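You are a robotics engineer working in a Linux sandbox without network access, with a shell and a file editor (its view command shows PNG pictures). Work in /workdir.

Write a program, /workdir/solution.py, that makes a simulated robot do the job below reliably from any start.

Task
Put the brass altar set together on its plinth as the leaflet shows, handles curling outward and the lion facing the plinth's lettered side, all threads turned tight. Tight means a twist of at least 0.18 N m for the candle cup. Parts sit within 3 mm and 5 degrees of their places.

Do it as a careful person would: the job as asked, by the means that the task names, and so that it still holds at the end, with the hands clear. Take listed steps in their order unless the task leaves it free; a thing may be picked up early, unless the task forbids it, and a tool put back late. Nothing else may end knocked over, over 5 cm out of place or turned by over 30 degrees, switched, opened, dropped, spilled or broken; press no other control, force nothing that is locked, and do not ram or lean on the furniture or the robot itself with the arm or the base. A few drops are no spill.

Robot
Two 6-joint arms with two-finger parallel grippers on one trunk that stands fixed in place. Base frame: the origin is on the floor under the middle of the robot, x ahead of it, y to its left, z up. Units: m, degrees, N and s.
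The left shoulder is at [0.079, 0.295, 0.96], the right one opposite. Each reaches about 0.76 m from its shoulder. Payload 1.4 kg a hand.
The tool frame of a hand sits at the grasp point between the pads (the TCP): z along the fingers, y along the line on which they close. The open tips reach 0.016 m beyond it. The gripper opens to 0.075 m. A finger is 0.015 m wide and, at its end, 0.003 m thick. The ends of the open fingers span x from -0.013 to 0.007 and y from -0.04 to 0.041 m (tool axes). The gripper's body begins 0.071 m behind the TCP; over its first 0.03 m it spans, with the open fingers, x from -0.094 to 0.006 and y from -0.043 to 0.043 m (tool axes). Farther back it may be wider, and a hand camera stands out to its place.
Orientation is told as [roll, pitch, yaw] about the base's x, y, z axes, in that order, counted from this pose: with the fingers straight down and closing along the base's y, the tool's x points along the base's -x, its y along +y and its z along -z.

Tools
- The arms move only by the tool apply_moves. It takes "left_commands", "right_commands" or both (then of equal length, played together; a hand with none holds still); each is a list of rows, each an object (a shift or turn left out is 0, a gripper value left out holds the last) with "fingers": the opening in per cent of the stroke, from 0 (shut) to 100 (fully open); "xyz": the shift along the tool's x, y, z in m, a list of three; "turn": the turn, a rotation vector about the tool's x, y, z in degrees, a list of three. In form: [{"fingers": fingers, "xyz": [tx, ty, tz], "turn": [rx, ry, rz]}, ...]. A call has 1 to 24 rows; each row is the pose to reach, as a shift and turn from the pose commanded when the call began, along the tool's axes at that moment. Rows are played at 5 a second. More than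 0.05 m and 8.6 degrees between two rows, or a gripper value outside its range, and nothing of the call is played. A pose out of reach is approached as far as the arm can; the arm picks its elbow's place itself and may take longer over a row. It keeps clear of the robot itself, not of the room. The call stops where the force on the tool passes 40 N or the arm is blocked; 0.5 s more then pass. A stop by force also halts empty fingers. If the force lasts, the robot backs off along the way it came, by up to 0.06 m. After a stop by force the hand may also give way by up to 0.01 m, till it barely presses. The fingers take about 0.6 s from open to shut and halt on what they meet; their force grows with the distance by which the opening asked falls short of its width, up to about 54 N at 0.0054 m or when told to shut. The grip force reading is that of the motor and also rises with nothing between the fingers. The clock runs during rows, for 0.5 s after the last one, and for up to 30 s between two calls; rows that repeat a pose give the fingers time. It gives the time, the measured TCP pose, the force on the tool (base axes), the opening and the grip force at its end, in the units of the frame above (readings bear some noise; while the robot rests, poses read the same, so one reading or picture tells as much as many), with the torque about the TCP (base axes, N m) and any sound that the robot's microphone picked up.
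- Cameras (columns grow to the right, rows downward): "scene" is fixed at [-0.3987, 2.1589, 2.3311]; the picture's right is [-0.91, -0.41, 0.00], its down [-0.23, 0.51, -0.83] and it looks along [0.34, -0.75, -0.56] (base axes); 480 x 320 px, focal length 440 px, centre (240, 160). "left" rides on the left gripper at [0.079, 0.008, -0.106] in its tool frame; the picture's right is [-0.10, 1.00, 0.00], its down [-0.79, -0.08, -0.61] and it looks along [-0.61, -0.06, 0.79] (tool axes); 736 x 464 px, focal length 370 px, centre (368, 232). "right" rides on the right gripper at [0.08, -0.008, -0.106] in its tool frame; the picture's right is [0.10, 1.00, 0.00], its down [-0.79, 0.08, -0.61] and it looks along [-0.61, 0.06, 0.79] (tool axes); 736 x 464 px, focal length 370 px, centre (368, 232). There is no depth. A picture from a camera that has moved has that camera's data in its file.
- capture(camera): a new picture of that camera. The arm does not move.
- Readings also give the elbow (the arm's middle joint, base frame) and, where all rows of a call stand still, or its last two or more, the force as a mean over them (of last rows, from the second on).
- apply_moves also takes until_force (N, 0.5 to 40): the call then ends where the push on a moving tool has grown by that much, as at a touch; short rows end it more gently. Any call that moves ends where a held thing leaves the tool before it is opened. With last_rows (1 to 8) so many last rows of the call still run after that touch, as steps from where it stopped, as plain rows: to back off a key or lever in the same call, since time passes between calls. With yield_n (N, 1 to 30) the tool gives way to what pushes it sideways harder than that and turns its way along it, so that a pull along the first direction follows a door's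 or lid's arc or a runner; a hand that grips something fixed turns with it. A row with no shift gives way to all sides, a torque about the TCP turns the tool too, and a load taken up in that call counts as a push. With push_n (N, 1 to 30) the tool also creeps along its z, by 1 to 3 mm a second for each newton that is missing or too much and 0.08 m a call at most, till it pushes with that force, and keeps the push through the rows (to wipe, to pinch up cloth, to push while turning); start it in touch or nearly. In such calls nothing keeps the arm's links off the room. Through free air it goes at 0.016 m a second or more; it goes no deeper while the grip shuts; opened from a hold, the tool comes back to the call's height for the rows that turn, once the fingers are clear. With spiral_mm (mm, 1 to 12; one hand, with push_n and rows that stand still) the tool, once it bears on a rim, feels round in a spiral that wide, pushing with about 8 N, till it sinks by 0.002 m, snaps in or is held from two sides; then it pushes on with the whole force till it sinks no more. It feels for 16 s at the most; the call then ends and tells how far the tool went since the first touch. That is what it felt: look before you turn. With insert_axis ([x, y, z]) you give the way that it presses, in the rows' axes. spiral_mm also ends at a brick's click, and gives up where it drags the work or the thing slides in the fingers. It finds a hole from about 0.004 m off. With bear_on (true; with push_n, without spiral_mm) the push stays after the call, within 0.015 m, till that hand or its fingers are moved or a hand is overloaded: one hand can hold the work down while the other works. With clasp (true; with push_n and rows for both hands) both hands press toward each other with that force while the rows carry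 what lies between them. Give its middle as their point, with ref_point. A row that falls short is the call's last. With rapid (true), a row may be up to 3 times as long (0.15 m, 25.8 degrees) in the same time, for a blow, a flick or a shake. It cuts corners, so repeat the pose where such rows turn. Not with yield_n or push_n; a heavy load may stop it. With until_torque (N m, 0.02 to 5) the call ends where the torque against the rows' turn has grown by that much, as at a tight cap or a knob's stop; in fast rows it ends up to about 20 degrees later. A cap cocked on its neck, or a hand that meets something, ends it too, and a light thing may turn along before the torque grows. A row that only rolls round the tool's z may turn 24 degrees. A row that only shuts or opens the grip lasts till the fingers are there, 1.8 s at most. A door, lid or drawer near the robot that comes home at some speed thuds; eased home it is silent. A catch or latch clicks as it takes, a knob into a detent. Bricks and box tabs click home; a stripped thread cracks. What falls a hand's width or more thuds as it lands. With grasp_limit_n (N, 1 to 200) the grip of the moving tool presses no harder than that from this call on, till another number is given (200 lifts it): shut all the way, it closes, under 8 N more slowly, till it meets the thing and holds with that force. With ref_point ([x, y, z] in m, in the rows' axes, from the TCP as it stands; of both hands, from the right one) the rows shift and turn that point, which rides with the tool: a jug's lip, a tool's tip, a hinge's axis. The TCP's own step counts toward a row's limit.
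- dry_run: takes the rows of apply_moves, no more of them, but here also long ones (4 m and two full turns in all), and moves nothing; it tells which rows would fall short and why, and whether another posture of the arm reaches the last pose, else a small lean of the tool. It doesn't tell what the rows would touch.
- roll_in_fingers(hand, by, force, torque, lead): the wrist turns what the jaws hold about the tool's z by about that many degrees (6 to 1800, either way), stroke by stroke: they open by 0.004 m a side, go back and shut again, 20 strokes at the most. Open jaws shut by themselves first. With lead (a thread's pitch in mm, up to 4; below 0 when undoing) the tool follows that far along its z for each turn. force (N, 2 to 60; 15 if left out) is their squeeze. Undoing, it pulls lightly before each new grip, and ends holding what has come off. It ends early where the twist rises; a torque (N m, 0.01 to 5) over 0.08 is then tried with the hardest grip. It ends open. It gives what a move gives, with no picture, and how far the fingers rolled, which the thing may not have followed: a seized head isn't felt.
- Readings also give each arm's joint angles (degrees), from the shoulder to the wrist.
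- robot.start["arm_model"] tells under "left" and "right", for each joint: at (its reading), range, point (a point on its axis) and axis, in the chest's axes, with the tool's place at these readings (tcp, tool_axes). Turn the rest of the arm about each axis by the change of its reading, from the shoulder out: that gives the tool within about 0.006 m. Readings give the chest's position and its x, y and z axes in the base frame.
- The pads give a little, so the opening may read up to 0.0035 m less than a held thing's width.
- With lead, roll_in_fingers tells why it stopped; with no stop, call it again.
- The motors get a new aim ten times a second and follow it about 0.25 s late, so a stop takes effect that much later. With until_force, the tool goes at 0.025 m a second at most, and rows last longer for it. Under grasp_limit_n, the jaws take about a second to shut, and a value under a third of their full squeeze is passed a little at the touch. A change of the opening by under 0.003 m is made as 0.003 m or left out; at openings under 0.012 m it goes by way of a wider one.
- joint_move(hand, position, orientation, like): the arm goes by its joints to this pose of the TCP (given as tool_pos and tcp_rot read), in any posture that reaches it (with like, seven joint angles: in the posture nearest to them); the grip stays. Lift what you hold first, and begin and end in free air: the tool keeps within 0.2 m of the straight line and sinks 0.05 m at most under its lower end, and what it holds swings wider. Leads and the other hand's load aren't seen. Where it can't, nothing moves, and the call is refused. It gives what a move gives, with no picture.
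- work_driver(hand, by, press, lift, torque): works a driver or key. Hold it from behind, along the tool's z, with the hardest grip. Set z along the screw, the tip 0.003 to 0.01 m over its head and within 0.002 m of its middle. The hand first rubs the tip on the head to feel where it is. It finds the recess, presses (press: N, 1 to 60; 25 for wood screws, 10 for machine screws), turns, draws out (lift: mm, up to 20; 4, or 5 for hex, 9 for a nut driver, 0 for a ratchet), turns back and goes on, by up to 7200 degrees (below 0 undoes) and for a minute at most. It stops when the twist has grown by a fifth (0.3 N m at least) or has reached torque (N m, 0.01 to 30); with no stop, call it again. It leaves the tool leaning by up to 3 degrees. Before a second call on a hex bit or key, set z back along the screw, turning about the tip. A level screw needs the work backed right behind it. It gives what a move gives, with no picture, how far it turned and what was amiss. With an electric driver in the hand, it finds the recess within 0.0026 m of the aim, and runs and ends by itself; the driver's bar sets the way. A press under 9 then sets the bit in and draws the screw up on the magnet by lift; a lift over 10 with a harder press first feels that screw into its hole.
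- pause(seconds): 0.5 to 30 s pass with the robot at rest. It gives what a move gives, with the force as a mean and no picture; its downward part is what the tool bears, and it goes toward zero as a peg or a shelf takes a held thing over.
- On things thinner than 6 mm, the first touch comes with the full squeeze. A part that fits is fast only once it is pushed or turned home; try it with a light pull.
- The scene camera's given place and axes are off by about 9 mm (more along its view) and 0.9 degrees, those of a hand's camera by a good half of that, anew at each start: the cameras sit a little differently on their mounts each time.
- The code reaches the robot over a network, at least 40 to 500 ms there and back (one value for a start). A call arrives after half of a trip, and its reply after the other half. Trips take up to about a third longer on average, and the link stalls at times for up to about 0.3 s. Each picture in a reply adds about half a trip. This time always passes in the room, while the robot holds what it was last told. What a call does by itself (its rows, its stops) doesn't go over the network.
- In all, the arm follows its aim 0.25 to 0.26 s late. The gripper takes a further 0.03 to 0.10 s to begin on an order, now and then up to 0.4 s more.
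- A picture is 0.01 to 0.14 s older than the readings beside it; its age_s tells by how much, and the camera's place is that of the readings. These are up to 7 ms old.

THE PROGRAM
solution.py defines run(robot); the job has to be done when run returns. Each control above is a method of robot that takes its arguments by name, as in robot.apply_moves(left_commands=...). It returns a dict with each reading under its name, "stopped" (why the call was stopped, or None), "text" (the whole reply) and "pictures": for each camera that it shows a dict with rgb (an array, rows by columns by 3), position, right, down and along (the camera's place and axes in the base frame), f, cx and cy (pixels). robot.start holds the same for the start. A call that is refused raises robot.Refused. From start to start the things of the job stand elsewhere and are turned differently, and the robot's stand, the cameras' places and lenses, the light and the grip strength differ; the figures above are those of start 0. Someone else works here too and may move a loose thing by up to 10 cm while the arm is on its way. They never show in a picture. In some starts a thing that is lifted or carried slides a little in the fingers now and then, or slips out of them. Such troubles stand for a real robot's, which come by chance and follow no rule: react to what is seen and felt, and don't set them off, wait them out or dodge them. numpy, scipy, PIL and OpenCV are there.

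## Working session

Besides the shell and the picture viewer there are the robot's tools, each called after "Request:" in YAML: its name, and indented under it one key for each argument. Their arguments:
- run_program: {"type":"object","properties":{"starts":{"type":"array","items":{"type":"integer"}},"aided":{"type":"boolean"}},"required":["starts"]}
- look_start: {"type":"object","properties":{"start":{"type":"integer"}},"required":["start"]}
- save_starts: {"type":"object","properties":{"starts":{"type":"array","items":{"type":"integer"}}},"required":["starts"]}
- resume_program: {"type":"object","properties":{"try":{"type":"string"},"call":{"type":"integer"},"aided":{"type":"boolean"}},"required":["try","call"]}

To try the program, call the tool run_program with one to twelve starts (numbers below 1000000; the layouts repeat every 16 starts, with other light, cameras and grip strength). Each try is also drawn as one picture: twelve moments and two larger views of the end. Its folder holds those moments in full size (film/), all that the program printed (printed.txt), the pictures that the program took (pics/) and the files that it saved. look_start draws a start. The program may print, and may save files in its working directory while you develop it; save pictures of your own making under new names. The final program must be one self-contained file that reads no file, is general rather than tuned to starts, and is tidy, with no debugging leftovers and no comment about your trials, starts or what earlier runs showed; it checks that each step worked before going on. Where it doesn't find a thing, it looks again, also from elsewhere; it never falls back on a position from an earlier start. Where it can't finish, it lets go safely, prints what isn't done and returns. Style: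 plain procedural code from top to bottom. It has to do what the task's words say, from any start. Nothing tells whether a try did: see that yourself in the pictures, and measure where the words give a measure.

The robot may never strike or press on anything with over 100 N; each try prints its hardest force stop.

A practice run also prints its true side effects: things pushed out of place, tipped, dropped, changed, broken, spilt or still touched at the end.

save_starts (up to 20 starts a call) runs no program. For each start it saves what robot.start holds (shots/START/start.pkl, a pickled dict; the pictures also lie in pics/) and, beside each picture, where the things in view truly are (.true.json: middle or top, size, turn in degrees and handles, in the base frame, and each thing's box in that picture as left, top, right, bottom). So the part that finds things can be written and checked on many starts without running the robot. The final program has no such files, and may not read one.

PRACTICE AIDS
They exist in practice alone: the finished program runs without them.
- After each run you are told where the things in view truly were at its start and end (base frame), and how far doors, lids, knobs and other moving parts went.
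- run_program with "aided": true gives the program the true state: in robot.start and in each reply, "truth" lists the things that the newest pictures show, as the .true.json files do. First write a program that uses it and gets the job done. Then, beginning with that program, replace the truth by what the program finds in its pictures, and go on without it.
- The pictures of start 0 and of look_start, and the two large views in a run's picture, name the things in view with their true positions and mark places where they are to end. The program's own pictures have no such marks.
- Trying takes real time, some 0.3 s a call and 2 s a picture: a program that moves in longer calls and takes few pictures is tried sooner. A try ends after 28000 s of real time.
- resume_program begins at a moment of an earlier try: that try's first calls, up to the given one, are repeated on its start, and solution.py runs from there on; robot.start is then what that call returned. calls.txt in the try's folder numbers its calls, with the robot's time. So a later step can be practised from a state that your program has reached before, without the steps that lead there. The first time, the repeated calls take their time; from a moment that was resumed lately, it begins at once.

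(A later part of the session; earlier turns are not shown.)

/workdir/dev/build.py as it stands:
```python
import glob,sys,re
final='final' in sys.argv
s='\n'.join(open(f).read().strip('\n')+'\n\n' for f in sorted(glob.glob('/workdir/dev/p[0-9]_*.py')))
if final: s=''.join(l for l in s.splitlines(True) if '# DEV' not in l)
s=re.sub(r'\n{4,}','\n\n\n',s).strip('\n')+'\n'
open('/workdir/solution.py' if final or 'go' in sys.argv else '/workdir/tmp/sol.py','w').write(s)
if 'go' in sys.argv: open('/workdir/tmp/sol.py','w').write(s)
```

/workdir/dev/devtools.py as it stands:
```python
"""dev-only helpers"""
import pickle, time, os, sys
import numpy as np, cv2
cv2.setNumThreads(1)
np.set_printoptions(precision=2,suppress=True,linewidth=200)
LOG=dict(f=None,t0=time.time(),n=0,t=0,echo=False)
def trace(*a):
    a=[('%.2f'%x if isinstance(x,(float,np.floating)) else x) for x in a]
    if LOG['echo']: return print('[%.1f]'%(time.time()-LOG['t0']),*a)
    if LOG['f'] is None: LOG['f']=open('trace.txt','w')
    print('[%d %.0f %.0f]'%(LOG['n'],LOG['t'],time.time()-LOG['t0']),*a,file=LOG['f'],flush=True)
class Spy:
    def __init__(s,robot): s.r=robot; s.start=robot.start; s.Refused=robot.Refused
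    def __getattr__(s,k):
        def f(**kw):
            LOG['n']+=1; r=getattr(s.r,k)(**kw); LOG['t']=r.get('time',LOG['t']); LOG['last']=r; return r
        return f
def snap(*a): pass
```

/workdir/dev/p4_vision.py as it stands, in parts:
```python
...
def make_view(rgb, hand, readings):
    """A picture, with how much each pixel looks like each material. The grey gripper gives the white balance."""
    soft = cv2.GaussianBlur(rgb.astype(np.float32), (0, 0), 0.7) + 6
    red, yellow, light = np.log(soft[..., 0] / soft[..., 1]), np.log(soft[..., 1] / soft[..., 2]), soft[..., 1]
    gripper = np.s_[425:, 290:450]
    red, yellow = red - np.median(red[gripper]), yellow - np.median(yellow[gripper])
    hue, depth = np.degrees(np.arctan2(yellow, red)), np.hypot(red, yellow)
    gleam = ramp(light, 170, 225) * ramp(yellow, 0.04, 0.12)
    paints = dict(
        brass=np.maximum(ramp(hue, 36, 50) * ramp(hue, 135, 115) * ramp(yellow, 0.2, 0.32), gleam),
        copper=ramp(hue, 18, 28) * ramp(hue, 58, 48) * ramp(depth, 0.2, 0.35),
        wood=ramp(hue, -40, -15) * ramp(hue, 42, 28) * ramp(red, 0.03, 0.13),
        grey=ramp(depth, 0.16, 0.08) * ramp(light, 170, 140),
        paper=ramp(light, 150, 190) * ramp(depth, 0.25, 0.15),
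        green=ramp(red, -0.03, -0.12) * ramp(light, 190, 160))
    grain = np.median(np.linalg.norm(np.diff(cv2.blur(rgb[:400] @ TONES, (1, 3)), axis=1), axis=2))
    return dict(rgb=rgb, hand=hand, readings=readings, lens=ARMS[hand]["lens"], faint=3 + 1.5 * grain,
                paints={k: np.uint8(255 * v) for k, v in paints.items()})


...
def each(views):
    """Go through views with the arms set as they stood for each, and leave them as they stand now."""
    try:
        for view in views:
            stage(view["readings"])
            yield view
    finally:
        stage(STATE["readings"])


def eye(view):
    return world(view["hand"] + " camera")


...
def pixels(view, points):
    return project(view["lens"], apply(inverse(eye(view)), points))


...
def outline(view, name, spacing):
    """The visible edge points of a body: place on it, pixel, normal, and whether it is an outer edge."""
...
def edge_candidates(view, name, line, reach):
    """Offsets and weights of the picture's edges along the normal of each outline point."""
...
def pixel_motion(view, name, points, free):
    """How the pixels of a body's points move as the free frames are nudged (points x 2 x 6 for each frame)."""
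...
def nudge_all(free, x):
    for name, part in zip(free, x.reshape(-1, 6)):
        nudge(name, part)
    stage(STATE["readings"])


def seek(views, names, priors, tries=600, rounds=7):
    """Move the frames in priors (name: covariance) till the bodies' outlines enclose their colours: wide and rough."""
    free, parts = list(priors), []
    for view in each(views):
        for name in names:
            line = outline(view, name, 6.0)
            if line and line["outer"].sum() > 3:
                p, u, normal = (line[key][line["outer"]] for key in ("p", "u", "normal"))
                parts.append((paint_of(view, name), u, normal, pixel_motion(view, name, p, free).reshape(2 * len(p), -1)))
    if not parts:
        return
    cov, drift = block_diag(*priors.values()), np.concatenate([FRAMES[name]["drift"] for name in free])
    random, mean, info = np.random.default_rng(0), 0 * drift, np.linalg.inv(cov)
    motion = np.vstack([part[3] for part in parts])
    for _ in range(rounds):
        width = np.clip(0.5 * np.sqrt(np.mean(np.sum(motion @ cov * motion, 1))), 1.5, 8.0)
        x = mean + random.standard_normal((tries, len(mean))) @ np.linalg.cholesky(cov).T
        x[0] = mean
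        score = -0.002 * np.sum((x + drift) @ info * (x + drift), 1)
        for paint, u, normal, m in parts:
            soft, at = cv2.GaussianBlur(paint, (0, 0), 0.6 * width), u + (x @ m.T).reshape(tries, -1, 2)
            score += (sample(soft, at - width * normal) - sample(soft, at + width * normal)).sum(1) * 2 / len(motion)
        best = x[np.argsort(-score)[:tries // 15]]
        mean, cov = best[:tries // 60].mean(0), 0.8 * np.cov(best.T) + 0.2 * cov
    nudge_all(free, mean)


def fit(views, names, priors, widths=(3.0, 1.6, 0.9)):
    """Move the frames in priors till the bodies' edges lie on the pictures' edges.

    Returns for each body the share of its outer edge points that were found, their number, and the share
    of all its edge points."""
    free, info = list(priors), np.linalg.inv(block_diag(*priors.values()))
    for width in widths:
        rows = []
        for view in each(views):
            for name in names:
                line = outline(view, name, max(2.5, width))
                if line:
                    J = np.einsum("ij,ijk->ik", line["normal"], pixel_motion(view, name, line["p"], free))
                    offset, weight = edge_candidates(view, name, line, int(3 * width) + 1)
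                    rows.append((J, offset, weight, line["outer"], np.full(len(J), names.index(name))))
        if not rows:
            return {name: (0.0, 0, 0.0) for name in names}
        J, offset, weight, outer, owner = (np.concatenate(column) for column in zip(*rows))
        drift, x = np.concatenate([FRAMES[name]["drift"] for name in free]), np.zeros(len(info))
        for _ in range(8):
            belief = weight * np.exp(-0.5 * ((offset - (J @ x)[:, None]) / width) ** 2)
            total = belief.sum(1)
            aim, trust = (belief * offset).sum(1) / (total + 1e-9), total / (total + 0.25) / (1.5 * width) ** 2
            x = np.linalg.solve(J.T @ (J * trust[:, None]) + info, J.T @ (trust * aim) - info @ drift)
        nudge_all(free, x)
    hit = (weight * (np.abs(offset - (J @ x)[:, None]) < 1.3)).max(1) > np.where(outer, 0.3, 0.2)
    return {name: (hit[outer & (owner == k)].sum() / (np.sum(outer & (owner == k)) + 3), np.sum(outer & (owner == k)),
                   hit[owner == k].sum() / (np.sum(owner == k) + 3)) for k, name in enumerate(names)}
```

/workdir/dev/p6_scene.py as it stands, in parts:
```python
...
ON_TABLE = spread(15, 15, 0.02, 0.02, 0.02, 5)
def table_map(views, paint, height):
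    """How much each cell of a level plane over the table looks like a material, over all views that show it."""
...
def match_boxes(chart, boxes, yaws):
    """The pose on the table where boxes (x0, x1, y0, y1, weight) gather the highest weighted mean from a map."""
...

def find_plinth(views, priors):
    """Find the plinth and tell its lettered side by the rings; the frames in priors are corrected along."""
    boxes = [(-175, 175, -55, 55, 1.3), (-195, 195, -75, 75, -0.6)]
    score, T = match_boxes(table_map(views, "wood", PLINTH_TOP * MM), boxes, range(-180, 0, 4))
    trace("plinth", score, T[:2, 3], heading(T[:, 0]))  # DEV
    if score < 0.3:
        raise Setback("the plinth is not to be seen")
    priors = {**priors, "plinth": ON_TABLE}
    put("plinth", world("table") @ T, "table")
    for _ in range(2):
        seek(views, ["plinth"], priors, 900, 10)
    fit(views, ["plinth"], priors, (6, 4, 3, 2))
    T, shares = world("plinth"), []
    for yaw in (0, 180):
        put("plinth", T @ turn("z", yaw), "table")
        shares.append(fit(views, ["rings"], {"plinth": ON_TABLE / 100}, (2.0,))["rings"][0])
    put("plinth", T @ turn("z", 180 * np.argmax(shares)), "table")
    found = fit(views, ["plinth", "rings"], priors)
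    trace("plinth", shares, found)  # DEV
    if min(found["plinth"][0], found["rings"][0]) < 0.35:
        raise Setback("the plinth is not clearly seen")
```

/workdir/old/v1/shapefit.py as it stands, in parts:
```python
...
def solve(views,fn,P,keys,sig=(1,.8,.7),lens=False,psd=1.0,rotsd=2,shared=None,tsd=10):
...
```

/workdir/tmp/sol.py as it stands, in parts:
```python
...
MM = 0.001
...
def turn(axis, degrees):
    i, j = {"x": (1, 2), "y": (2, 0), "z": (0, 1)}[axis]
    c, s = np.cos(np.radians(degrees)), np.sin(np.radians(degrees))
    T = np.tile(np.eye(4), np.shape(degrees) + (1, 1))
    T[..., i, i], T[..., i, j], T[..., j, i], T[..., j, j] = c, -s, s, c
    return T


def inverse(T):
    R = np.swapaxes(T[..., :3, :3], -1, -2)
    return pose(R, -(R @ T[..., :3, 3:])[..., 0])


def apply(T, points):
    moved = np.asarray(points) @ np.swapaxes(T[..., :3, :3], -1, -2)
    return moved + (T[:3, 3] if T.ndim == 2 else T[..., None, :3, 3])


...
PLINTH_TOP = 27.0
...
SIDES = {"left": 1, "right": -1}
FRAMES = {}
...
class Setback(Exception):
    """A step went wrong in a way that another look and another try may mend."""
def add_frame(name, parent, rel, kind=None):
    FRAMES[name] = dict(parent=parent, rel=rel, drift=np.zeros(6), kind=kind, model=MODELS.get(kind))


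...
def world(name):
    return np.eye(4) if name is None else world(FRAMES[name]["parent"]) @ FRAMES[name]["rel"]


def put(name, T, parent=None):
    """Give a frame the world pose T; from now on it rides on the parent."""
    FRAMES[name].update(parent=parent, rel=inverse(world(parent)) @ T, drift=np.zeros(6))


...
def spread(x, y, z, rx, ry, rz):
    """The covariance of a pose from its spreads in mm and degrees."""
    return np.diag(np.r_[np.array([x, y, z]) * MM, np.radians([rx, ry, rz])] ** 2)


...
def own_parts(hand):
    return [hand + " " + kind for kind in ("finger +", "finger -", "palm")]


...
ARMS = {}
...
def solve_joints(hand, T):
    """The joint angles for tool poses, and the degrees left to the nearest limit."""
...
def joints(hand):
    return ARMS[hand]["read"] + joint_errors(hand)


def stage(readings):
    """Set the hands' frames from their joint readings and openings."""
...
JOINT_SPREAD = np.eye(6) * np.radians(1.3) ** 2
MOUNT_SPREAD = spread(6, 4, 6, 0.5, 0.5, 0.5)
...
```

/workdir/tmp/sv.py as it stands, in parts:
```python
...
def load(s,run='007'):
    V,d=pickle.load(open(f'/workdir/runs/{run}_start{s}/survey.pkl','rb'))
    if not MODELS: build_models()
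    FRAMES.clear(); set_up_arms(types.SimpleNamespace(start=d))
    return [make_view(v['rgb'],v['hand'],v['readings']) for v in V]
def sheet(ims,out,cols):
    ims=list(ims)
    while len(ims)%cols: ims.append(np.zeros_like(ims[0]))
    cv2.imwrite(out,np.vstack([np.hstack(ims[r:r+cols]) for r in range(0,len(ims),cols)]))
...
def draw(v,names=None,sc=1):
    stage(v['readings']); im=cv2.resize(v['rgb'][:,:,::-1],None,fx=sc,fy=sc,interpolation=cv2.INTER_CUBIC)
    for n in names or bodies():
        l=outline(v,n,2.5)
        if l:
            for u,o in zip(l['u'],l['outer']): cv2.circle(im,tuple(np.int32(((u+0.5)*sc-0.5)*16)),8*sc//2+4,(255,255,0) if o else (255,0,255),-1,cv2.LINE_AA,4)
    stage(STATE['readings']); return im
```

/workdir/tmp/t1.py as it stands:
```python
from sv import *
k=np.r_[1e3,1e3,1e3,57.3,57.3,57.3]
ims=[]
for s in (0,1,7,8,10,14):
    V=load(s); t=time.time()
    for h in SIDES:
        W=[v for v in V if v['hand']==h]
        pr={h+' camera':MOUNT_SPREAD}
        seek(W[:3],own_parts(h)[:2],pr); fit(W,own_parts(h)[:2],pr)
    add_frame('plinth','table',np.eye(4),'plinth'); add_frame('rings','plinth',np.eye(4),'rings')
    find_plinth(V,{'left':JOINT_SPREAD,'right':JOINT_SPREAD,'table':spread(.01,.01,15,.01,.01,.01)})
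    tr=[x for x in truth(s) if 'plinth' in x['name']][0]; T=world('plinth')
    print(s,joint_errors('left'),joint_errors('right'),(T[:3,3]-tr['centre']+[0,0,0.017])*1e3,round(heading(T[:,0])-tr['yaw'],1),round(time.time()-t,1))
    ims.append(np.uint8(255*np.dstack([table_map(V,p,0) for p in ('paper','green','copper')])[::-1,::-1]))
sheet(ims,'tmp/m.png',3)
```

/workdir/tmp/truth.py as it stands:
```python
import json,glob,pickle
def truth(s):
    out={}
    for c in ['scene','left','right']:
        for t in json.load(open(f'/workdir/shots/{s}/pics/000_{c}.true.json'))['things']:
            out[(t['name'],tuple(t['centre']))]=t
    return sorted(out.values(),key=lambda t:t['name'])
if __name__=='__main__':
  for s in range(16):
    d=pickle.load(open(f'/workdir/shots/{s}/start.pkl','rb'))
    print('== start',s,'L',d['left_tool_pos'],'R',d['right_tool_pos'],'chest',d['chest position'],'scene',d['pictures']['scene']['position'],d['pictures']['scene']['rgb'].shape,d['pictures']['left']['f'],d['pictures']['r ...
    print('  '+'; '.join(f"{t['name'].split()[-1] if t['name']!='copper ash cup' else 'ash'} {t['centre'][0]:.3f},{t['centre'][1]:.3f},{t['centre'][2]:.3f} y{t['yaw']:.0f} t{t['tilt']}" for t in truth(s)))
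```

View /workdir/tmp/m.png

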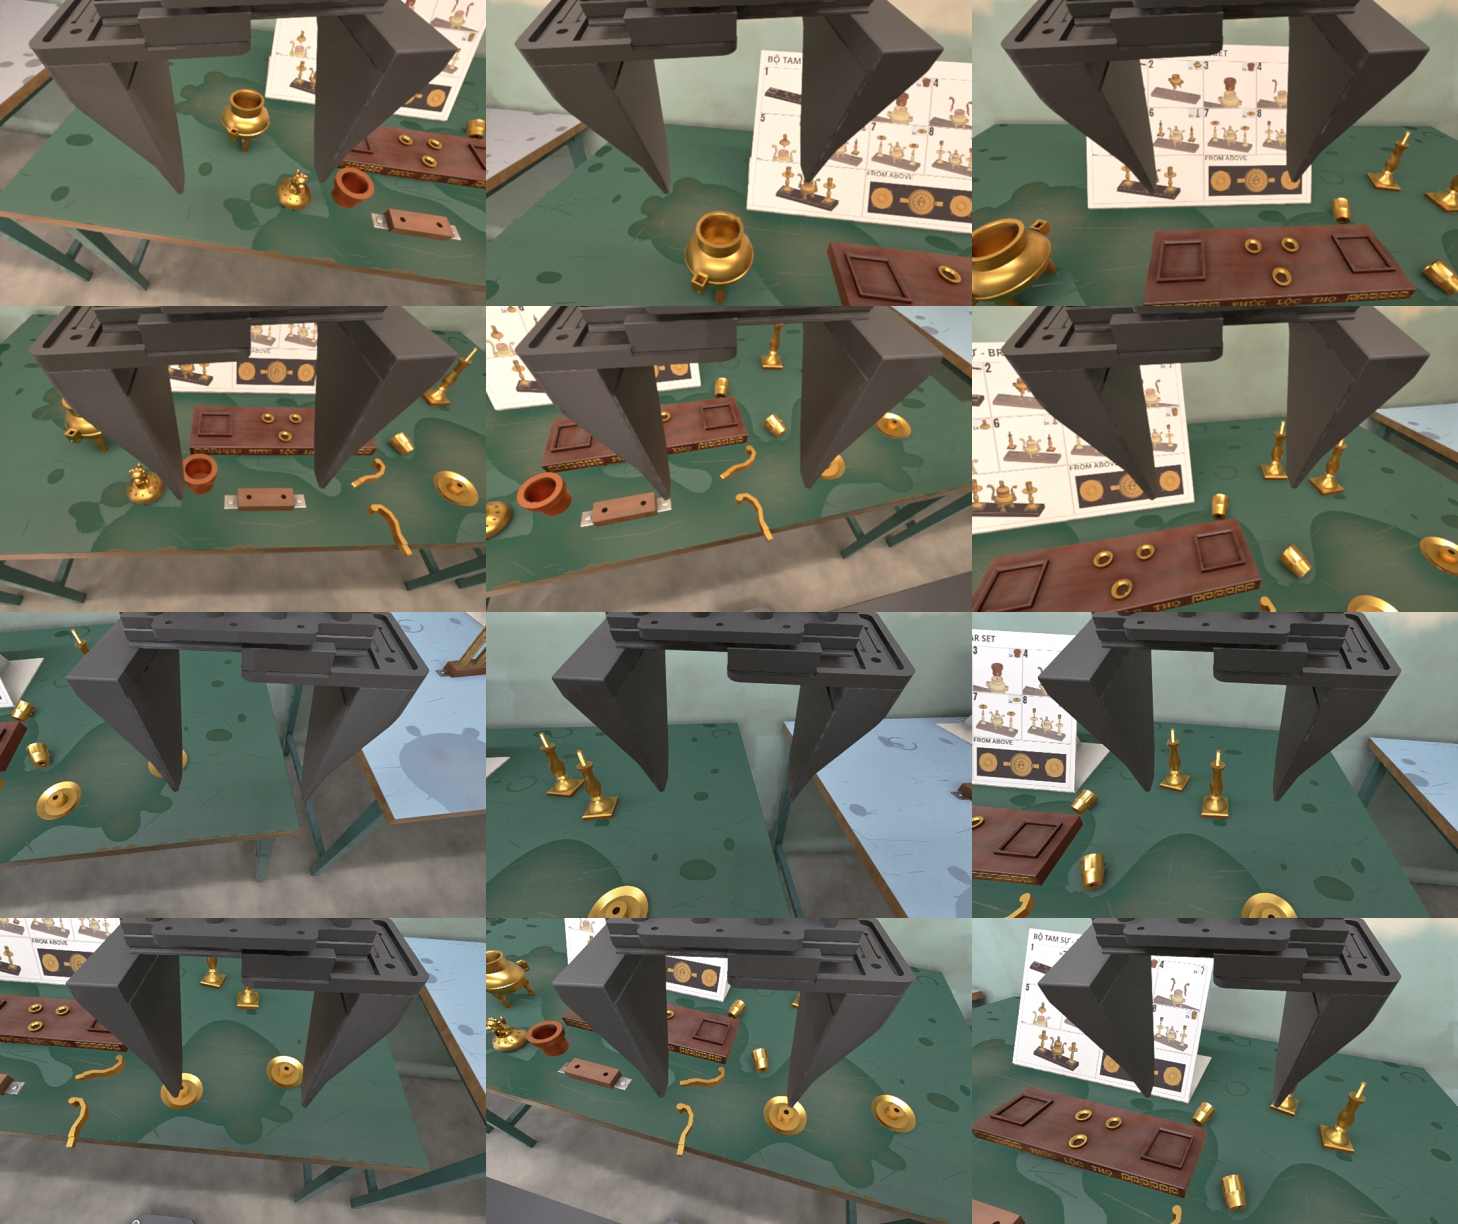

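```bash
cd /workdir && python3 - <<'E'
s=open('dev/p6_scene.py').read()
i=s.index('def find_plinth')
s=s[:i]+'''def sight_plinth(views):
    """The plinth's outline in each view that shows it well, without trusting the views to agree."""
    boxes = [(-175, 175, -55, 55, 1.3), (-195, 195, -75, 75, -0.6)]
    rough, sightings = match_boxes(table_map(views, "wood", PLINTH_TOP * MM), boxes, range(-180, 0, 4))[1], []
    for view in views:
        put("plinth", world("table") @ rough, "table")
        for scale in (1, 0.3):
            seek([view], ["plinth"], {"plinth": spread(12, 12, 12, 2, 2, 3)}, scale=scale)
        share, count, _ = fit([view], ["plinth"], {"plinth": spread(12, 12, 12, 2, 2, 3)})["plinth"]
        trace(view["hand"], share, count, FRAMES["plinth"]["drift"] * np.r_[1e3, 1e3, 1e3, 57, 57, 57])  # DEV
        if share > 0.5 and count > 90:
            sightings += [dict(view, line=outline(view, "plinth", 8.0)) for _ in each([view])]
    put("plinth", world("table") @ rough, "table")
    return sightings


def reconcile(sightings, priors):
    """Move the frames in priors till the plinth's outlines agree; a view that does not fit the rest loses its say."""
    free, info = list(priors), np.linalg.inv(block_diag(*priors.values()))
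    for tolerance in (30, 15, 8, 4, 2, 1, 1):
        H, g = info.copy(), -info @ np.concatenate([FRAMES[name]["drift"] for name in free])
        for view in each(sightings):
            line = view["line"]
            J = np.einsum("ij,ijk->ik", line["normal"], pixel_motion(view, "plinth", line["p"], free))
            miss = np.sum((line["u"] - pixels(view, apply(world("plinth"), line["p"]))) * line["normal"], 1)
            trust = 0.3 / (tolerance ** 2 + np.mean(miss ** 2))
            H, g = H + trust * J.T @ J, g + trust * J.T @ miss
        nudge_all(free, np.linalg.solve(H, g))


def find_plinth(views, priors):
    """Find the plinth and tell its lettered side by the rings; the frames in priors are corrected along."""
    sightings = [view for hand in SIDES for view in sight_plinth([view for view in views if view["hand"] == hand])]
    priors = {**priors, "plinth": ON_TABLE * 4}
    reconcile(sightings, priors)
    T, shares = world("plinth"), []
    for yaw in (0, 180):
        put("plinth", T @ turn("z", yaw), "table")
        shares.append(fit(views, ["rings"], {"plinth": ON_TABLE / 100}, (2.0,))["rings"][0])
    put("plinth", T @ turn("z", 180 * np.argmax(shares)), "table")
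    found = fit(views, ["plinth", "rings"], priors)
    trace("plinth", np.array(shares), np.array(list(found.values())).ravel())  # DEV
    if min(found["plinth"][0], found["rings"][0]) < 0.35:
        raise Setback("the plinth is not clearly seen")

'''
open('dev/p6_scene.py','w').write(s)
s=open('dev/p4_vision.py').read()
s=s.replace('def seek(views, names, priors, tries=600, rounds=7):','def seek(views, names, priors, scale=1.0, tries=600, rounds=7):')
s=s.replace('''    random, mean, info = np.random.default_rng(0), 0 * drift, np.linalg.inv(cov)
''','''    random, mean, info, cov = np.random.default_rng(0), 0 * drift, np.linalg.inv(cov), cov * scale ** 2
''')
open('dev/p4_vision.py','w').write(s)
E
python3 tmp/t1.py
```

```text
[3.6] left 0.85 127 [35.06  9.93 -9.45  0.38  2.88 -2.22]
[3.6] left 0.79 209 [26.08  6.31 -1.84 -2.34 -0.07 -5.46]
[3.7] left 0.81 299 [ 7.24  6.64  7.41 -1.32  5.02 -1.28]
[3.8] left 0.92 82 [ 8.86 13.29 15.03 -1.12  0.52 -2.02]
[3.8] left 0.81 174 [-13.69   2.64  -6.09  -1.21   8.37   0.81]
[3.9] left 0.82 325 [ 10.53  10.28 -27.23  -1.25   2.58  -0.13]
[4.1] right 0.88 45 [-7.97 14.68  5.28 -0.42  1.05 -2.02]
[4.1] right 0.00 0 [0. 0. 0. 0. 0. 0.]
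[4.2] right 0.89 173 [ 30.55  34.67 -24.95   2.54   6.55   2.42]
[4.2] right 0.79 120 [ 26.9   23.06 -18.57  -0.06   8.42   1.62]
[4.3] right 0.89 73 [25.66 12.01  3.28  0.55  0.87  0.64]
[4.3] right 0.81 284 [ 32.93  22.43 -22.1    0.97   6.65   1.2 ]
[4.9] plinth [0.19 0.03] [   0.42 1949.      0.53    0.4   816.      0.46]
0 [ 0.36 -4.59  4.57  0.    0.63 -2.43] [-0.52  0.12 -1.76  0.29 -0.44 -0.23] [10.94 -2.39  2.83] -0.3 2.2
[6.2] left 0.62 178 [ 39.81 -13.21 -10.89  -2.13  10.57   2.27]
[6.3] left 0.54 220 [ 21.18 -48.5  -20.24  -3.91  -1.6   -0.71]
[6.4] left 0.61 355 [  9.03 -10.54 -20.97   0.59   4.84   0.03]
[6.4] left 0.55 173 [  5.91 -21.53 -28.71  -0.2    4.98   0.19]
[6.5] left 0.64 188 [ 45.18   7.39 -15.8    3.     4.39   0.36]
[6.6] left 0.74 224 [ 25.43   8.25 -13.72   2.38   1.    -0.63]
[6.8] right 0.00 32 [-0.21  0.27  0.07 -0.01  0.01 -0.05]
[6.8] right 0.00 0 [0. 0. 0. 0. 0. 0.]
[6.8] right 0.74 138 [  9.04  34.79 -25.6   -2.01   2.18   0.5 ]
[6.9] right 0.89 130 [  4.64  35.61 -17.13  -3.1   10.82  -0.29]
[6.9] right 0.44 120 [ 34.99  42.34 -22.07  -1.26   1.35  -1.33]
[7.0] right 0.81 299 [ 44.85  43.79 -36.98   0.13   5.16   3.28]
[7.6] plinth [0.38 0.01] [   0.51 2039.      0.69    0.7   945.      0.68]
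1 [ 1.43  1.13 -3.12 -2.7   1.48  2.23] [-1.84  1.37 -4.23  1.21 -0.64  2.43] [25.11 -9.32  3.85] -0.9 2.3
[8.9] left 0.88 106 [ -7.36 -19.34 -23.4    5.82   6.63  -3.06]
[8.9] left 0.84 167 [ 22.93  29.29 -13.38   3.57   4.54  -4.28]
[9.0] left 0.83 257 [28.46 -1.39  1.66 -1.08  2.43 -7.18]
[9.0] left 0.84 53 [14.65 18.85 22.02  1.84  0.27 -2.68]
[9.1] left 0.90 111 [ 4.77 -6.06 10.17 -0.79  5.02 -3.99]
[9.1] left 0.79 264 [ 7.25  0.63  8.51  1.73  3.13 -0.02]
[9.4] right 0.87 108 [ 26.29 -32.97 -25.96  -0.65  -2.57   2.93]
[9.4] right 0.95 70 [  4.71 -29.74   6.89  -0.99  -5.39   0.75]
[9.5] right 0.88 249 [10.33  1.06 28.19  5.86 -2.93  3.97]
[9.5] right 0.24 30 [ 0.47  3.24  4.5  -0.61 -0.61  1.1 ]
[9.6] right 0.83 111 [21.62  3.17 -6.44  4.16  1.82 -1.56]
[9.6] right 0.83 214 [11.4  14.39  4.87  5.54 -2.4   1.23]
[10.2] plinth [0.19 0.09] [   0.45 1785.      0.6     0.5   781.      0.52]
7 [ 0.75  1.17  1.32  2.16 -0.88 -1.15] [-1.4   2.77  0.15  3.82  0.71 -2.44] [ -5.92 -12.4  -20.68] -1.4 2.2
[11.4] left 0.83 164 [ 17.22 -22.32 -13.06   0.67   4.18   0.56]
[11.5] left 0.94 142 [ 6.89 27.8   5.74 -1.18 -3.3   1.25]
[11.5] left 0.99 220 [ 4.79 12.68  9.41 -1.06 -2.22  3.06]
[11.6] left 0.94 207 [11.37  9.92  5.24 -1.25  4.37  2.02]
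[11.7] left 0.84 297 [  2.01  -2.18 -12.82  -1.93   3.49   3.38]
[11.7] left 0.98 144 [-7.05 -2.57  1.47 -2.34 -0.88  2.84]
[11.9] right 0.00 0 [0. 0. 0. 0. 0. 0.]
[11.9] right 0.00 0 [0. 0. 0. 0. 0. 0.]
[11.9] right 0.94 61 [ 7.96 14.66  1.58  0.92  0.52  0.81]
[12.0] right 0.89 155 [ 28.38  30.62 -28.13  -1.21  -0.85  -0.38]
[12.1] right 0.78 198 [ 32.55  25.64 -33.27   4.49   1.46   4.21]
[12.1] right 0.74 222 [ 10.3   16.13 -11.52   1.08  -3.09   1.83]
[12.6] plinth [0.42 0.01] [   0.57 1901.      0.75    0.81  922.      0.73]
8 [-1.5   1.98  0.59  1.62  0.92 -0.62] [ 2.    1.82 -0.09 -2.21  0.84 -0.49] [ -6.28  15.53 -12.13] 1.6 2.0
[13.9] left 0.87 146 [ -5.58   1.63 -57.54   1.83   6.48  -3.68]
[14.0] left 0.76 124 [-17.87   3.96 -25.81   4.13   0.83   0.87]
[14.0] left 0.80 278 [ 3.42  0.72 -0.92  4.12 -2.08  1.47]
[14.1] left 0.91 184 [13.7  -8.64 -5.09  4.57  6.4   0.65]
[14.2] left 0.81 184 [ 49.2  -14.94   2.09   3.82   1.45   2.29]
[14.2] left 0.78 274 [ 12.59 -13.79  17.03   2.42  -3.71   1.09]
[14.5] right 0.18 25 [ 0.44 -2.61 -4.67  0.49 -0.5   1.16]
[14.5] right 0.00 0 [0. 0. 0. 0. 0. 0.]
[14.5] right 0.66 147 [17.78 12.16 -8.44  0.82 -7.22  1.41]
[14.6] right 0.90 104 [ 6.72  8.09 15.98  0.78  0.83  2.33]
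[14.6] right 0.91 82 [ 14.52  14.18 -11.81   4.02   0.66   2.1 ]
[14.7] right 0.85 324 [-8.68  5.4  11.    5.93  1.38  4.47]
[15.3] plinth [0.48 0.01] [   0.5  1970.      0.73    0.68  953.      0.65]
10 [-1.41  0.99 -0.74  1.67 -4.49  1.02] [-0.44  2.03 -3.56  6.64  1.62  0.36] [-4.28 -5.08 -2.27] 0.2 2.2
[16.6] left 0.56 188 [47.18 -1.22 -6.52 -1.11  2.57 -4.28]
[16.6] left 0.63 193 [ 32.15 -15.81   8.34  -3.38   0.39  -2.58]
[16.7] left 0.83 262 [11.12 -7.34 -3.31 -1.81  1.64 -1.37]
[16.7] left 0.91 162 [ 24.29  13.23 -18.19  -2.56   7.86  -3.16]
[16.8] left 0.77 247 [ 20.9   20.94 -24.74  -0.79   6.31  -1.81]
[16.9] left 0.98 182 [-6.91 -3.14 -7.54 -1.03 -0.86 -1.37]
[17.1] right 0.00 0 [0. 0. 0. 0. 0. 0.]
[17.1] right 0.00 0 [0. 0. 0. 0. 0. 0.]
[17.1] right 0.81 119 [19.75 16.69 -8.3  -1.43 -2.75 -1.72]
[17.2] right 0.87 136 [ 30.77  19.7  -15.41   2.03   6.7    2.6 ]
[17.2] right 0.40 143 [ 21.65   5.86 -17.48   3.11   0.22  -0.66]
[17.3] right 0.71 302 [ 26.72  28.5  -25.45   5.52   3.84   4.24]
[17.8] plinth [0.67 0.  ] [   0.58 1957.      0.74    0.78  984.      0.73]
14 [ 0.52  1.31 -0.41 -1.78  0.34 -4.76] [-0.14  1.82 -1.65 -0.2   1.08 -1.05] [ 9.14 -0.92 -9.77] -0.3 2.1
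```

```bash
cd /workdir && python3 - <<'E'
s=open('dev/p4_vision.py').read()
s=s.replace('''    return dict(rgb=rgb, hand=hand, readings=readings, lens=ARMS[hand]["lens"], faint=3 + 1.5 * grain,
''','''    return dict(rgb=rgb, hand=hand, readings=readings, slack=np.zeros(6), lens=ARMS[hand]["lens"], faint=3 + 1.5 * grain,
''')
s=s.replace('''            stage(view["readings"])
            yield view''','''            q, opening = view["readings"][view["hand"]]
            stage({**view["readings"], view["hand"]: (q + np.degrees(view["slack"]), opening)})
            yield view''')
i=s.index('def fit(')
s=s[:i]+'''def fit(views, names, priors, widths=(3.0, 1.6, 0.9), slack=0.001):
    """Move the frames in priors till the bodies' edges lie on the pictures' edges.

    Each view may also correct its arm's joints by about slack degrees. Returns for each body the share of its
    outer edge points that were found, their number, and the share of all its edge points."""
    free, slacks = list(priors), np.radians(np.repeat(slack * np.ones(len(views)), 6))
    info = np.linalg.inv(block_diag(*priors.values(), np.diag(slacks ** 2)))
    for width in widths:
        rows = []
        for k, view in enumerate(each(views)):
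            for name in names:
                line = outline(view, name, max(2.5, width))
                if line:
                    J = np.einsum("ij,ijk->ik", line["normal"], pixel_motion(view, name, line["p"], free + [view["hand"]]))
                    J = np.hstack([J[:, :-6], np.kron(np.eye(len(views))[k], J[:, -6:])])
                    offset, weight = edge_candidates(view, name, line, int(3 * width) + 1)
                    rows.append((J, offset, weight, line["outer"], np.full(len(J), names.index(name))))
        if not rows:
            return {name: (0.0, 0, 0.0) for name in names}
        J, offset, weight, outer, owner = (np.concatenate(column) for column in zip(*rows))
        drift = np.concatenate([FRAMES[name]["drift"] for name in free] + [view["slack"] for view in views])
        x = np.zeros(len(info))
        for _ in range(8):
            belief = weight * np.exp(-0.5 * ((offset - (J @ x)[:, None]) / width) ** 2)
            total = belief.sum(1)
            aim, trust = (belief * offset).sum(1) / (total + 1e-9), total / (total + 0.25) / (1.5 * width) ** 2
            x = np.linalg.solve(J.T @ (J * trust[:, None]) + info, J.T @ (trust * aim) - info @ drift)
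        for view, part in zip(views, x[6 * len(free):].reshape(-1, 6)):
            view["slack"] = view["slack"] + part
        nudge_all(free, x)
    hit = (weight * (np.abs(offset - (J @ x)[:, None]) < 1.3)).max(1) > np.where(outer, 0.3, 0.2)
    return {name: (hit[outer & (owner == k)].sum() / (np.sum(outer & (owner == k)) + 3), np.sum(outer & (owner == k)),
                   hit[owner == k].sum() / (np.sum(owner == k) + 3)) for k, name in enumerate(names)}

'''
open('dev/p4_vision.py','w').write(s)
s=open('dev/p6_scene.py').read()
i=s.index('def sight_plinth')
s=s[:i]+'''def sight_plinth(views):
    """Pairs of a view and the plinth's pose in it, without trusting the views to agree."""
    boxes = [(-175, 175, -55, 55, 1.3), (-195, 195, -75, 75, -0.6)]
    rough, sightings = match_boxes(table_map(views, "wood", PLINTH_TOP * MM), boxes, range(-180, 0, 4))[1], []
    priors = {"plinth": spread(12, 12, 12, 2, 2, 3)}
    for view in views:
        put("plinth", world("table") @ rough, "table")
        for scale in (1, 0.3):
            seek([view], ["plinth"], priors, scale)
        share, count, _ = fit([view], ["plinth"], priors)["plinth"]
        if share > 0.6 and count > 90:
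            sightings.append((view, world("plinth")))
    return sightings, world("table") @ rough


def find_plinth(views, priors):
    """Find the plinth and tell its lettered side by the rings; the frames in priors are corrected along."""
    good, priors = [], {**priors, "plinth": ON_TABLE * 4}
    for hand in SIDES:
        sightings, rough = sight_plinth([view for view in views if view["hand"] == hand])
        T = T if good else rough
        for view, seen in sightings:
            for _ in each([view]):
                view["slack"] += np.radians(solve_joints(hand, T @ inverse(seen) @ world(hand))[0] - joints(hand))
            good.append(view)
    if not good:
        raise Setback("the plinth is not to be seen")
    put("plinth", T, "table")
    for slack in (2.0, 1.0, 0.5):
        fit(good, ["plinth"], priors, (4.0, 2.5), slack)
    T, shares = world("plinth"), []
    for yaw in (0, 180):
        put("plinth", T @ turn("z", yaw), "table")
        shares.append(fit(good, ["rings"], {"plinth": ON_TABLE / 100}, (2.0,), 0.5)["rings"][0])
    put("plinth", T @ turn("z", 180 * np.argmax(shares)), "table")
    found = fit(views, ["plinth", "rings"], priors, (5.0, 3.0, 1.6, 0.9), 0.25)
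    trace("plinth", len(good), np.array(shares), np.array(list(found.values())).ravel())  # DEV
    if min(found["plinth"][0], found["rings"][0]) < 0.35:
        raise Setback("the plinth is not clearly seen")

'''
open('dev/p6_scene.py','w').write(s)
s=open('tmp/sv.py').read()
s=s.replace("stage(v['readings']); im","it=each([v]); next(it); im")
open('tmp/sv.py','w').write(s)
s=open('tmp/t1.py').read()
s=s.replace("    ims.append","    print(np.degrees([v['slack'] for v in V]).std(0))\n    ims.append")
open('tmp/t1.py','w').write(s)
E
python3 tmp/t1.py
```

```text
[5.8] plinth 8 [0.34 0.04] [   0.54 1941.      0.68    0.71  823.      0.7 ]
0 [-0.91  0.64  0.23  2.06  0.85 -2.32] [ 0.93  0.7  -0.13 -2.1   0.03 -0.13] [ 4.1  11.52 -6.28] 1.1 2.9
[0.2  0.14 0.16 0.26 0.21 0.15]
[9.1] plinth 7 [0.59 0.01] [   0.59 2023.      0.72    0.74  936.      0.72]
1 [-0.34  0.15 -0.2  -4.76  1.29  2.24] [ 1.23 -0.62 -3.07  1.62  1.62  3.81] [24.36  5.07 -3.19] 0.9 2.9
[0.16 0.07 0.15 0.16 0.14 0.12]
[12.5] plinth 9 [0.3  0.05] [   0.61 1825.      0.69    0.71  777.      0.69]
7 [ 0.57  0.28  2.71  1.36 -0.91 -0.89] [-0.42  0.77  1.7   3.29  0.76 -2.35] [-15.87  -6.4  -10.32] -0.2 2.9
[0.07 0.13 0.16 0.11 0.2  0.06]
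[15.8] plinth 9 [0.69 0.02] [   0.68 1902.      0.8     0.78  924.      0.7 ]
8 [-0.98  0.19  1.01  1.49  0.68 -0.82] [ 1.49  0.27 -0.47 -0.55  1.   -0.51] [-5.19  7.27 -1.65] 1.1 2.9
[0.26 0.06 0.12 0.1  0.17 0.16]
[19.4] plinth 9 [0.65 0.02] [   0.64 1977.      0.8     0.78  953.      0.71]
10 [-0.48  0.23  1.34 -0.31 -4.28  1.08] [-0.78 -0.25  1.23  3.52  1.7   0.03] [ -4.84 -11.48  -6.32] -0.7 3.2
[0.12 0.12 0.11 0.12 0.25 0.13]
[22.9] plinth 8 [0.82 0.02] [   0.66 1942.      0.79    0.88  979.      0.79]
14 [ 0.67  0.17  0.05 -1.81  0.35 -4.59] [ 0.49  0.6  -1.43  0.22  1.62 -0.76] [ 8.24 -1.69 -1.81] -0.4 3.1
[0.11 0.11 0.05 0.1  0.19 0.14]
```

```bash
cd /workdir && cat > tmp/t2.py <<'E'
from sv import *
s=int(sys.argv[1])
V=load(s)
for h in SIDES:
    W=[v for v in V if v['hand']==h]
    pr={h+' camera':MOUNT_SPREAD}
    seek(W[:3],own_parts(h)[:2],pr); fit(W,own_parts(h)[:2],pr)
add_frame('plinth','table',np.eye(4),'plinth'); add_frame('rings','plinth',np.eye(4),'rings')
find_plinth(V,{'left':JOINT_SPREAD,'right':JOINT_SPREAD,'table':spread(.01,.01,15,.01,.01,.01)})
sheet([draw(V[k],['plinth','rings'])[::-1,::-1] for k in (1,2,5,11)],'tmp/m2.png',2)
E
python3 tmp/t2.py 0
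```

```text
[5.6] plinth 8 [0.34 0.04] [   0.54 1941.      0.68    0.71  823.      0.7 ]
```

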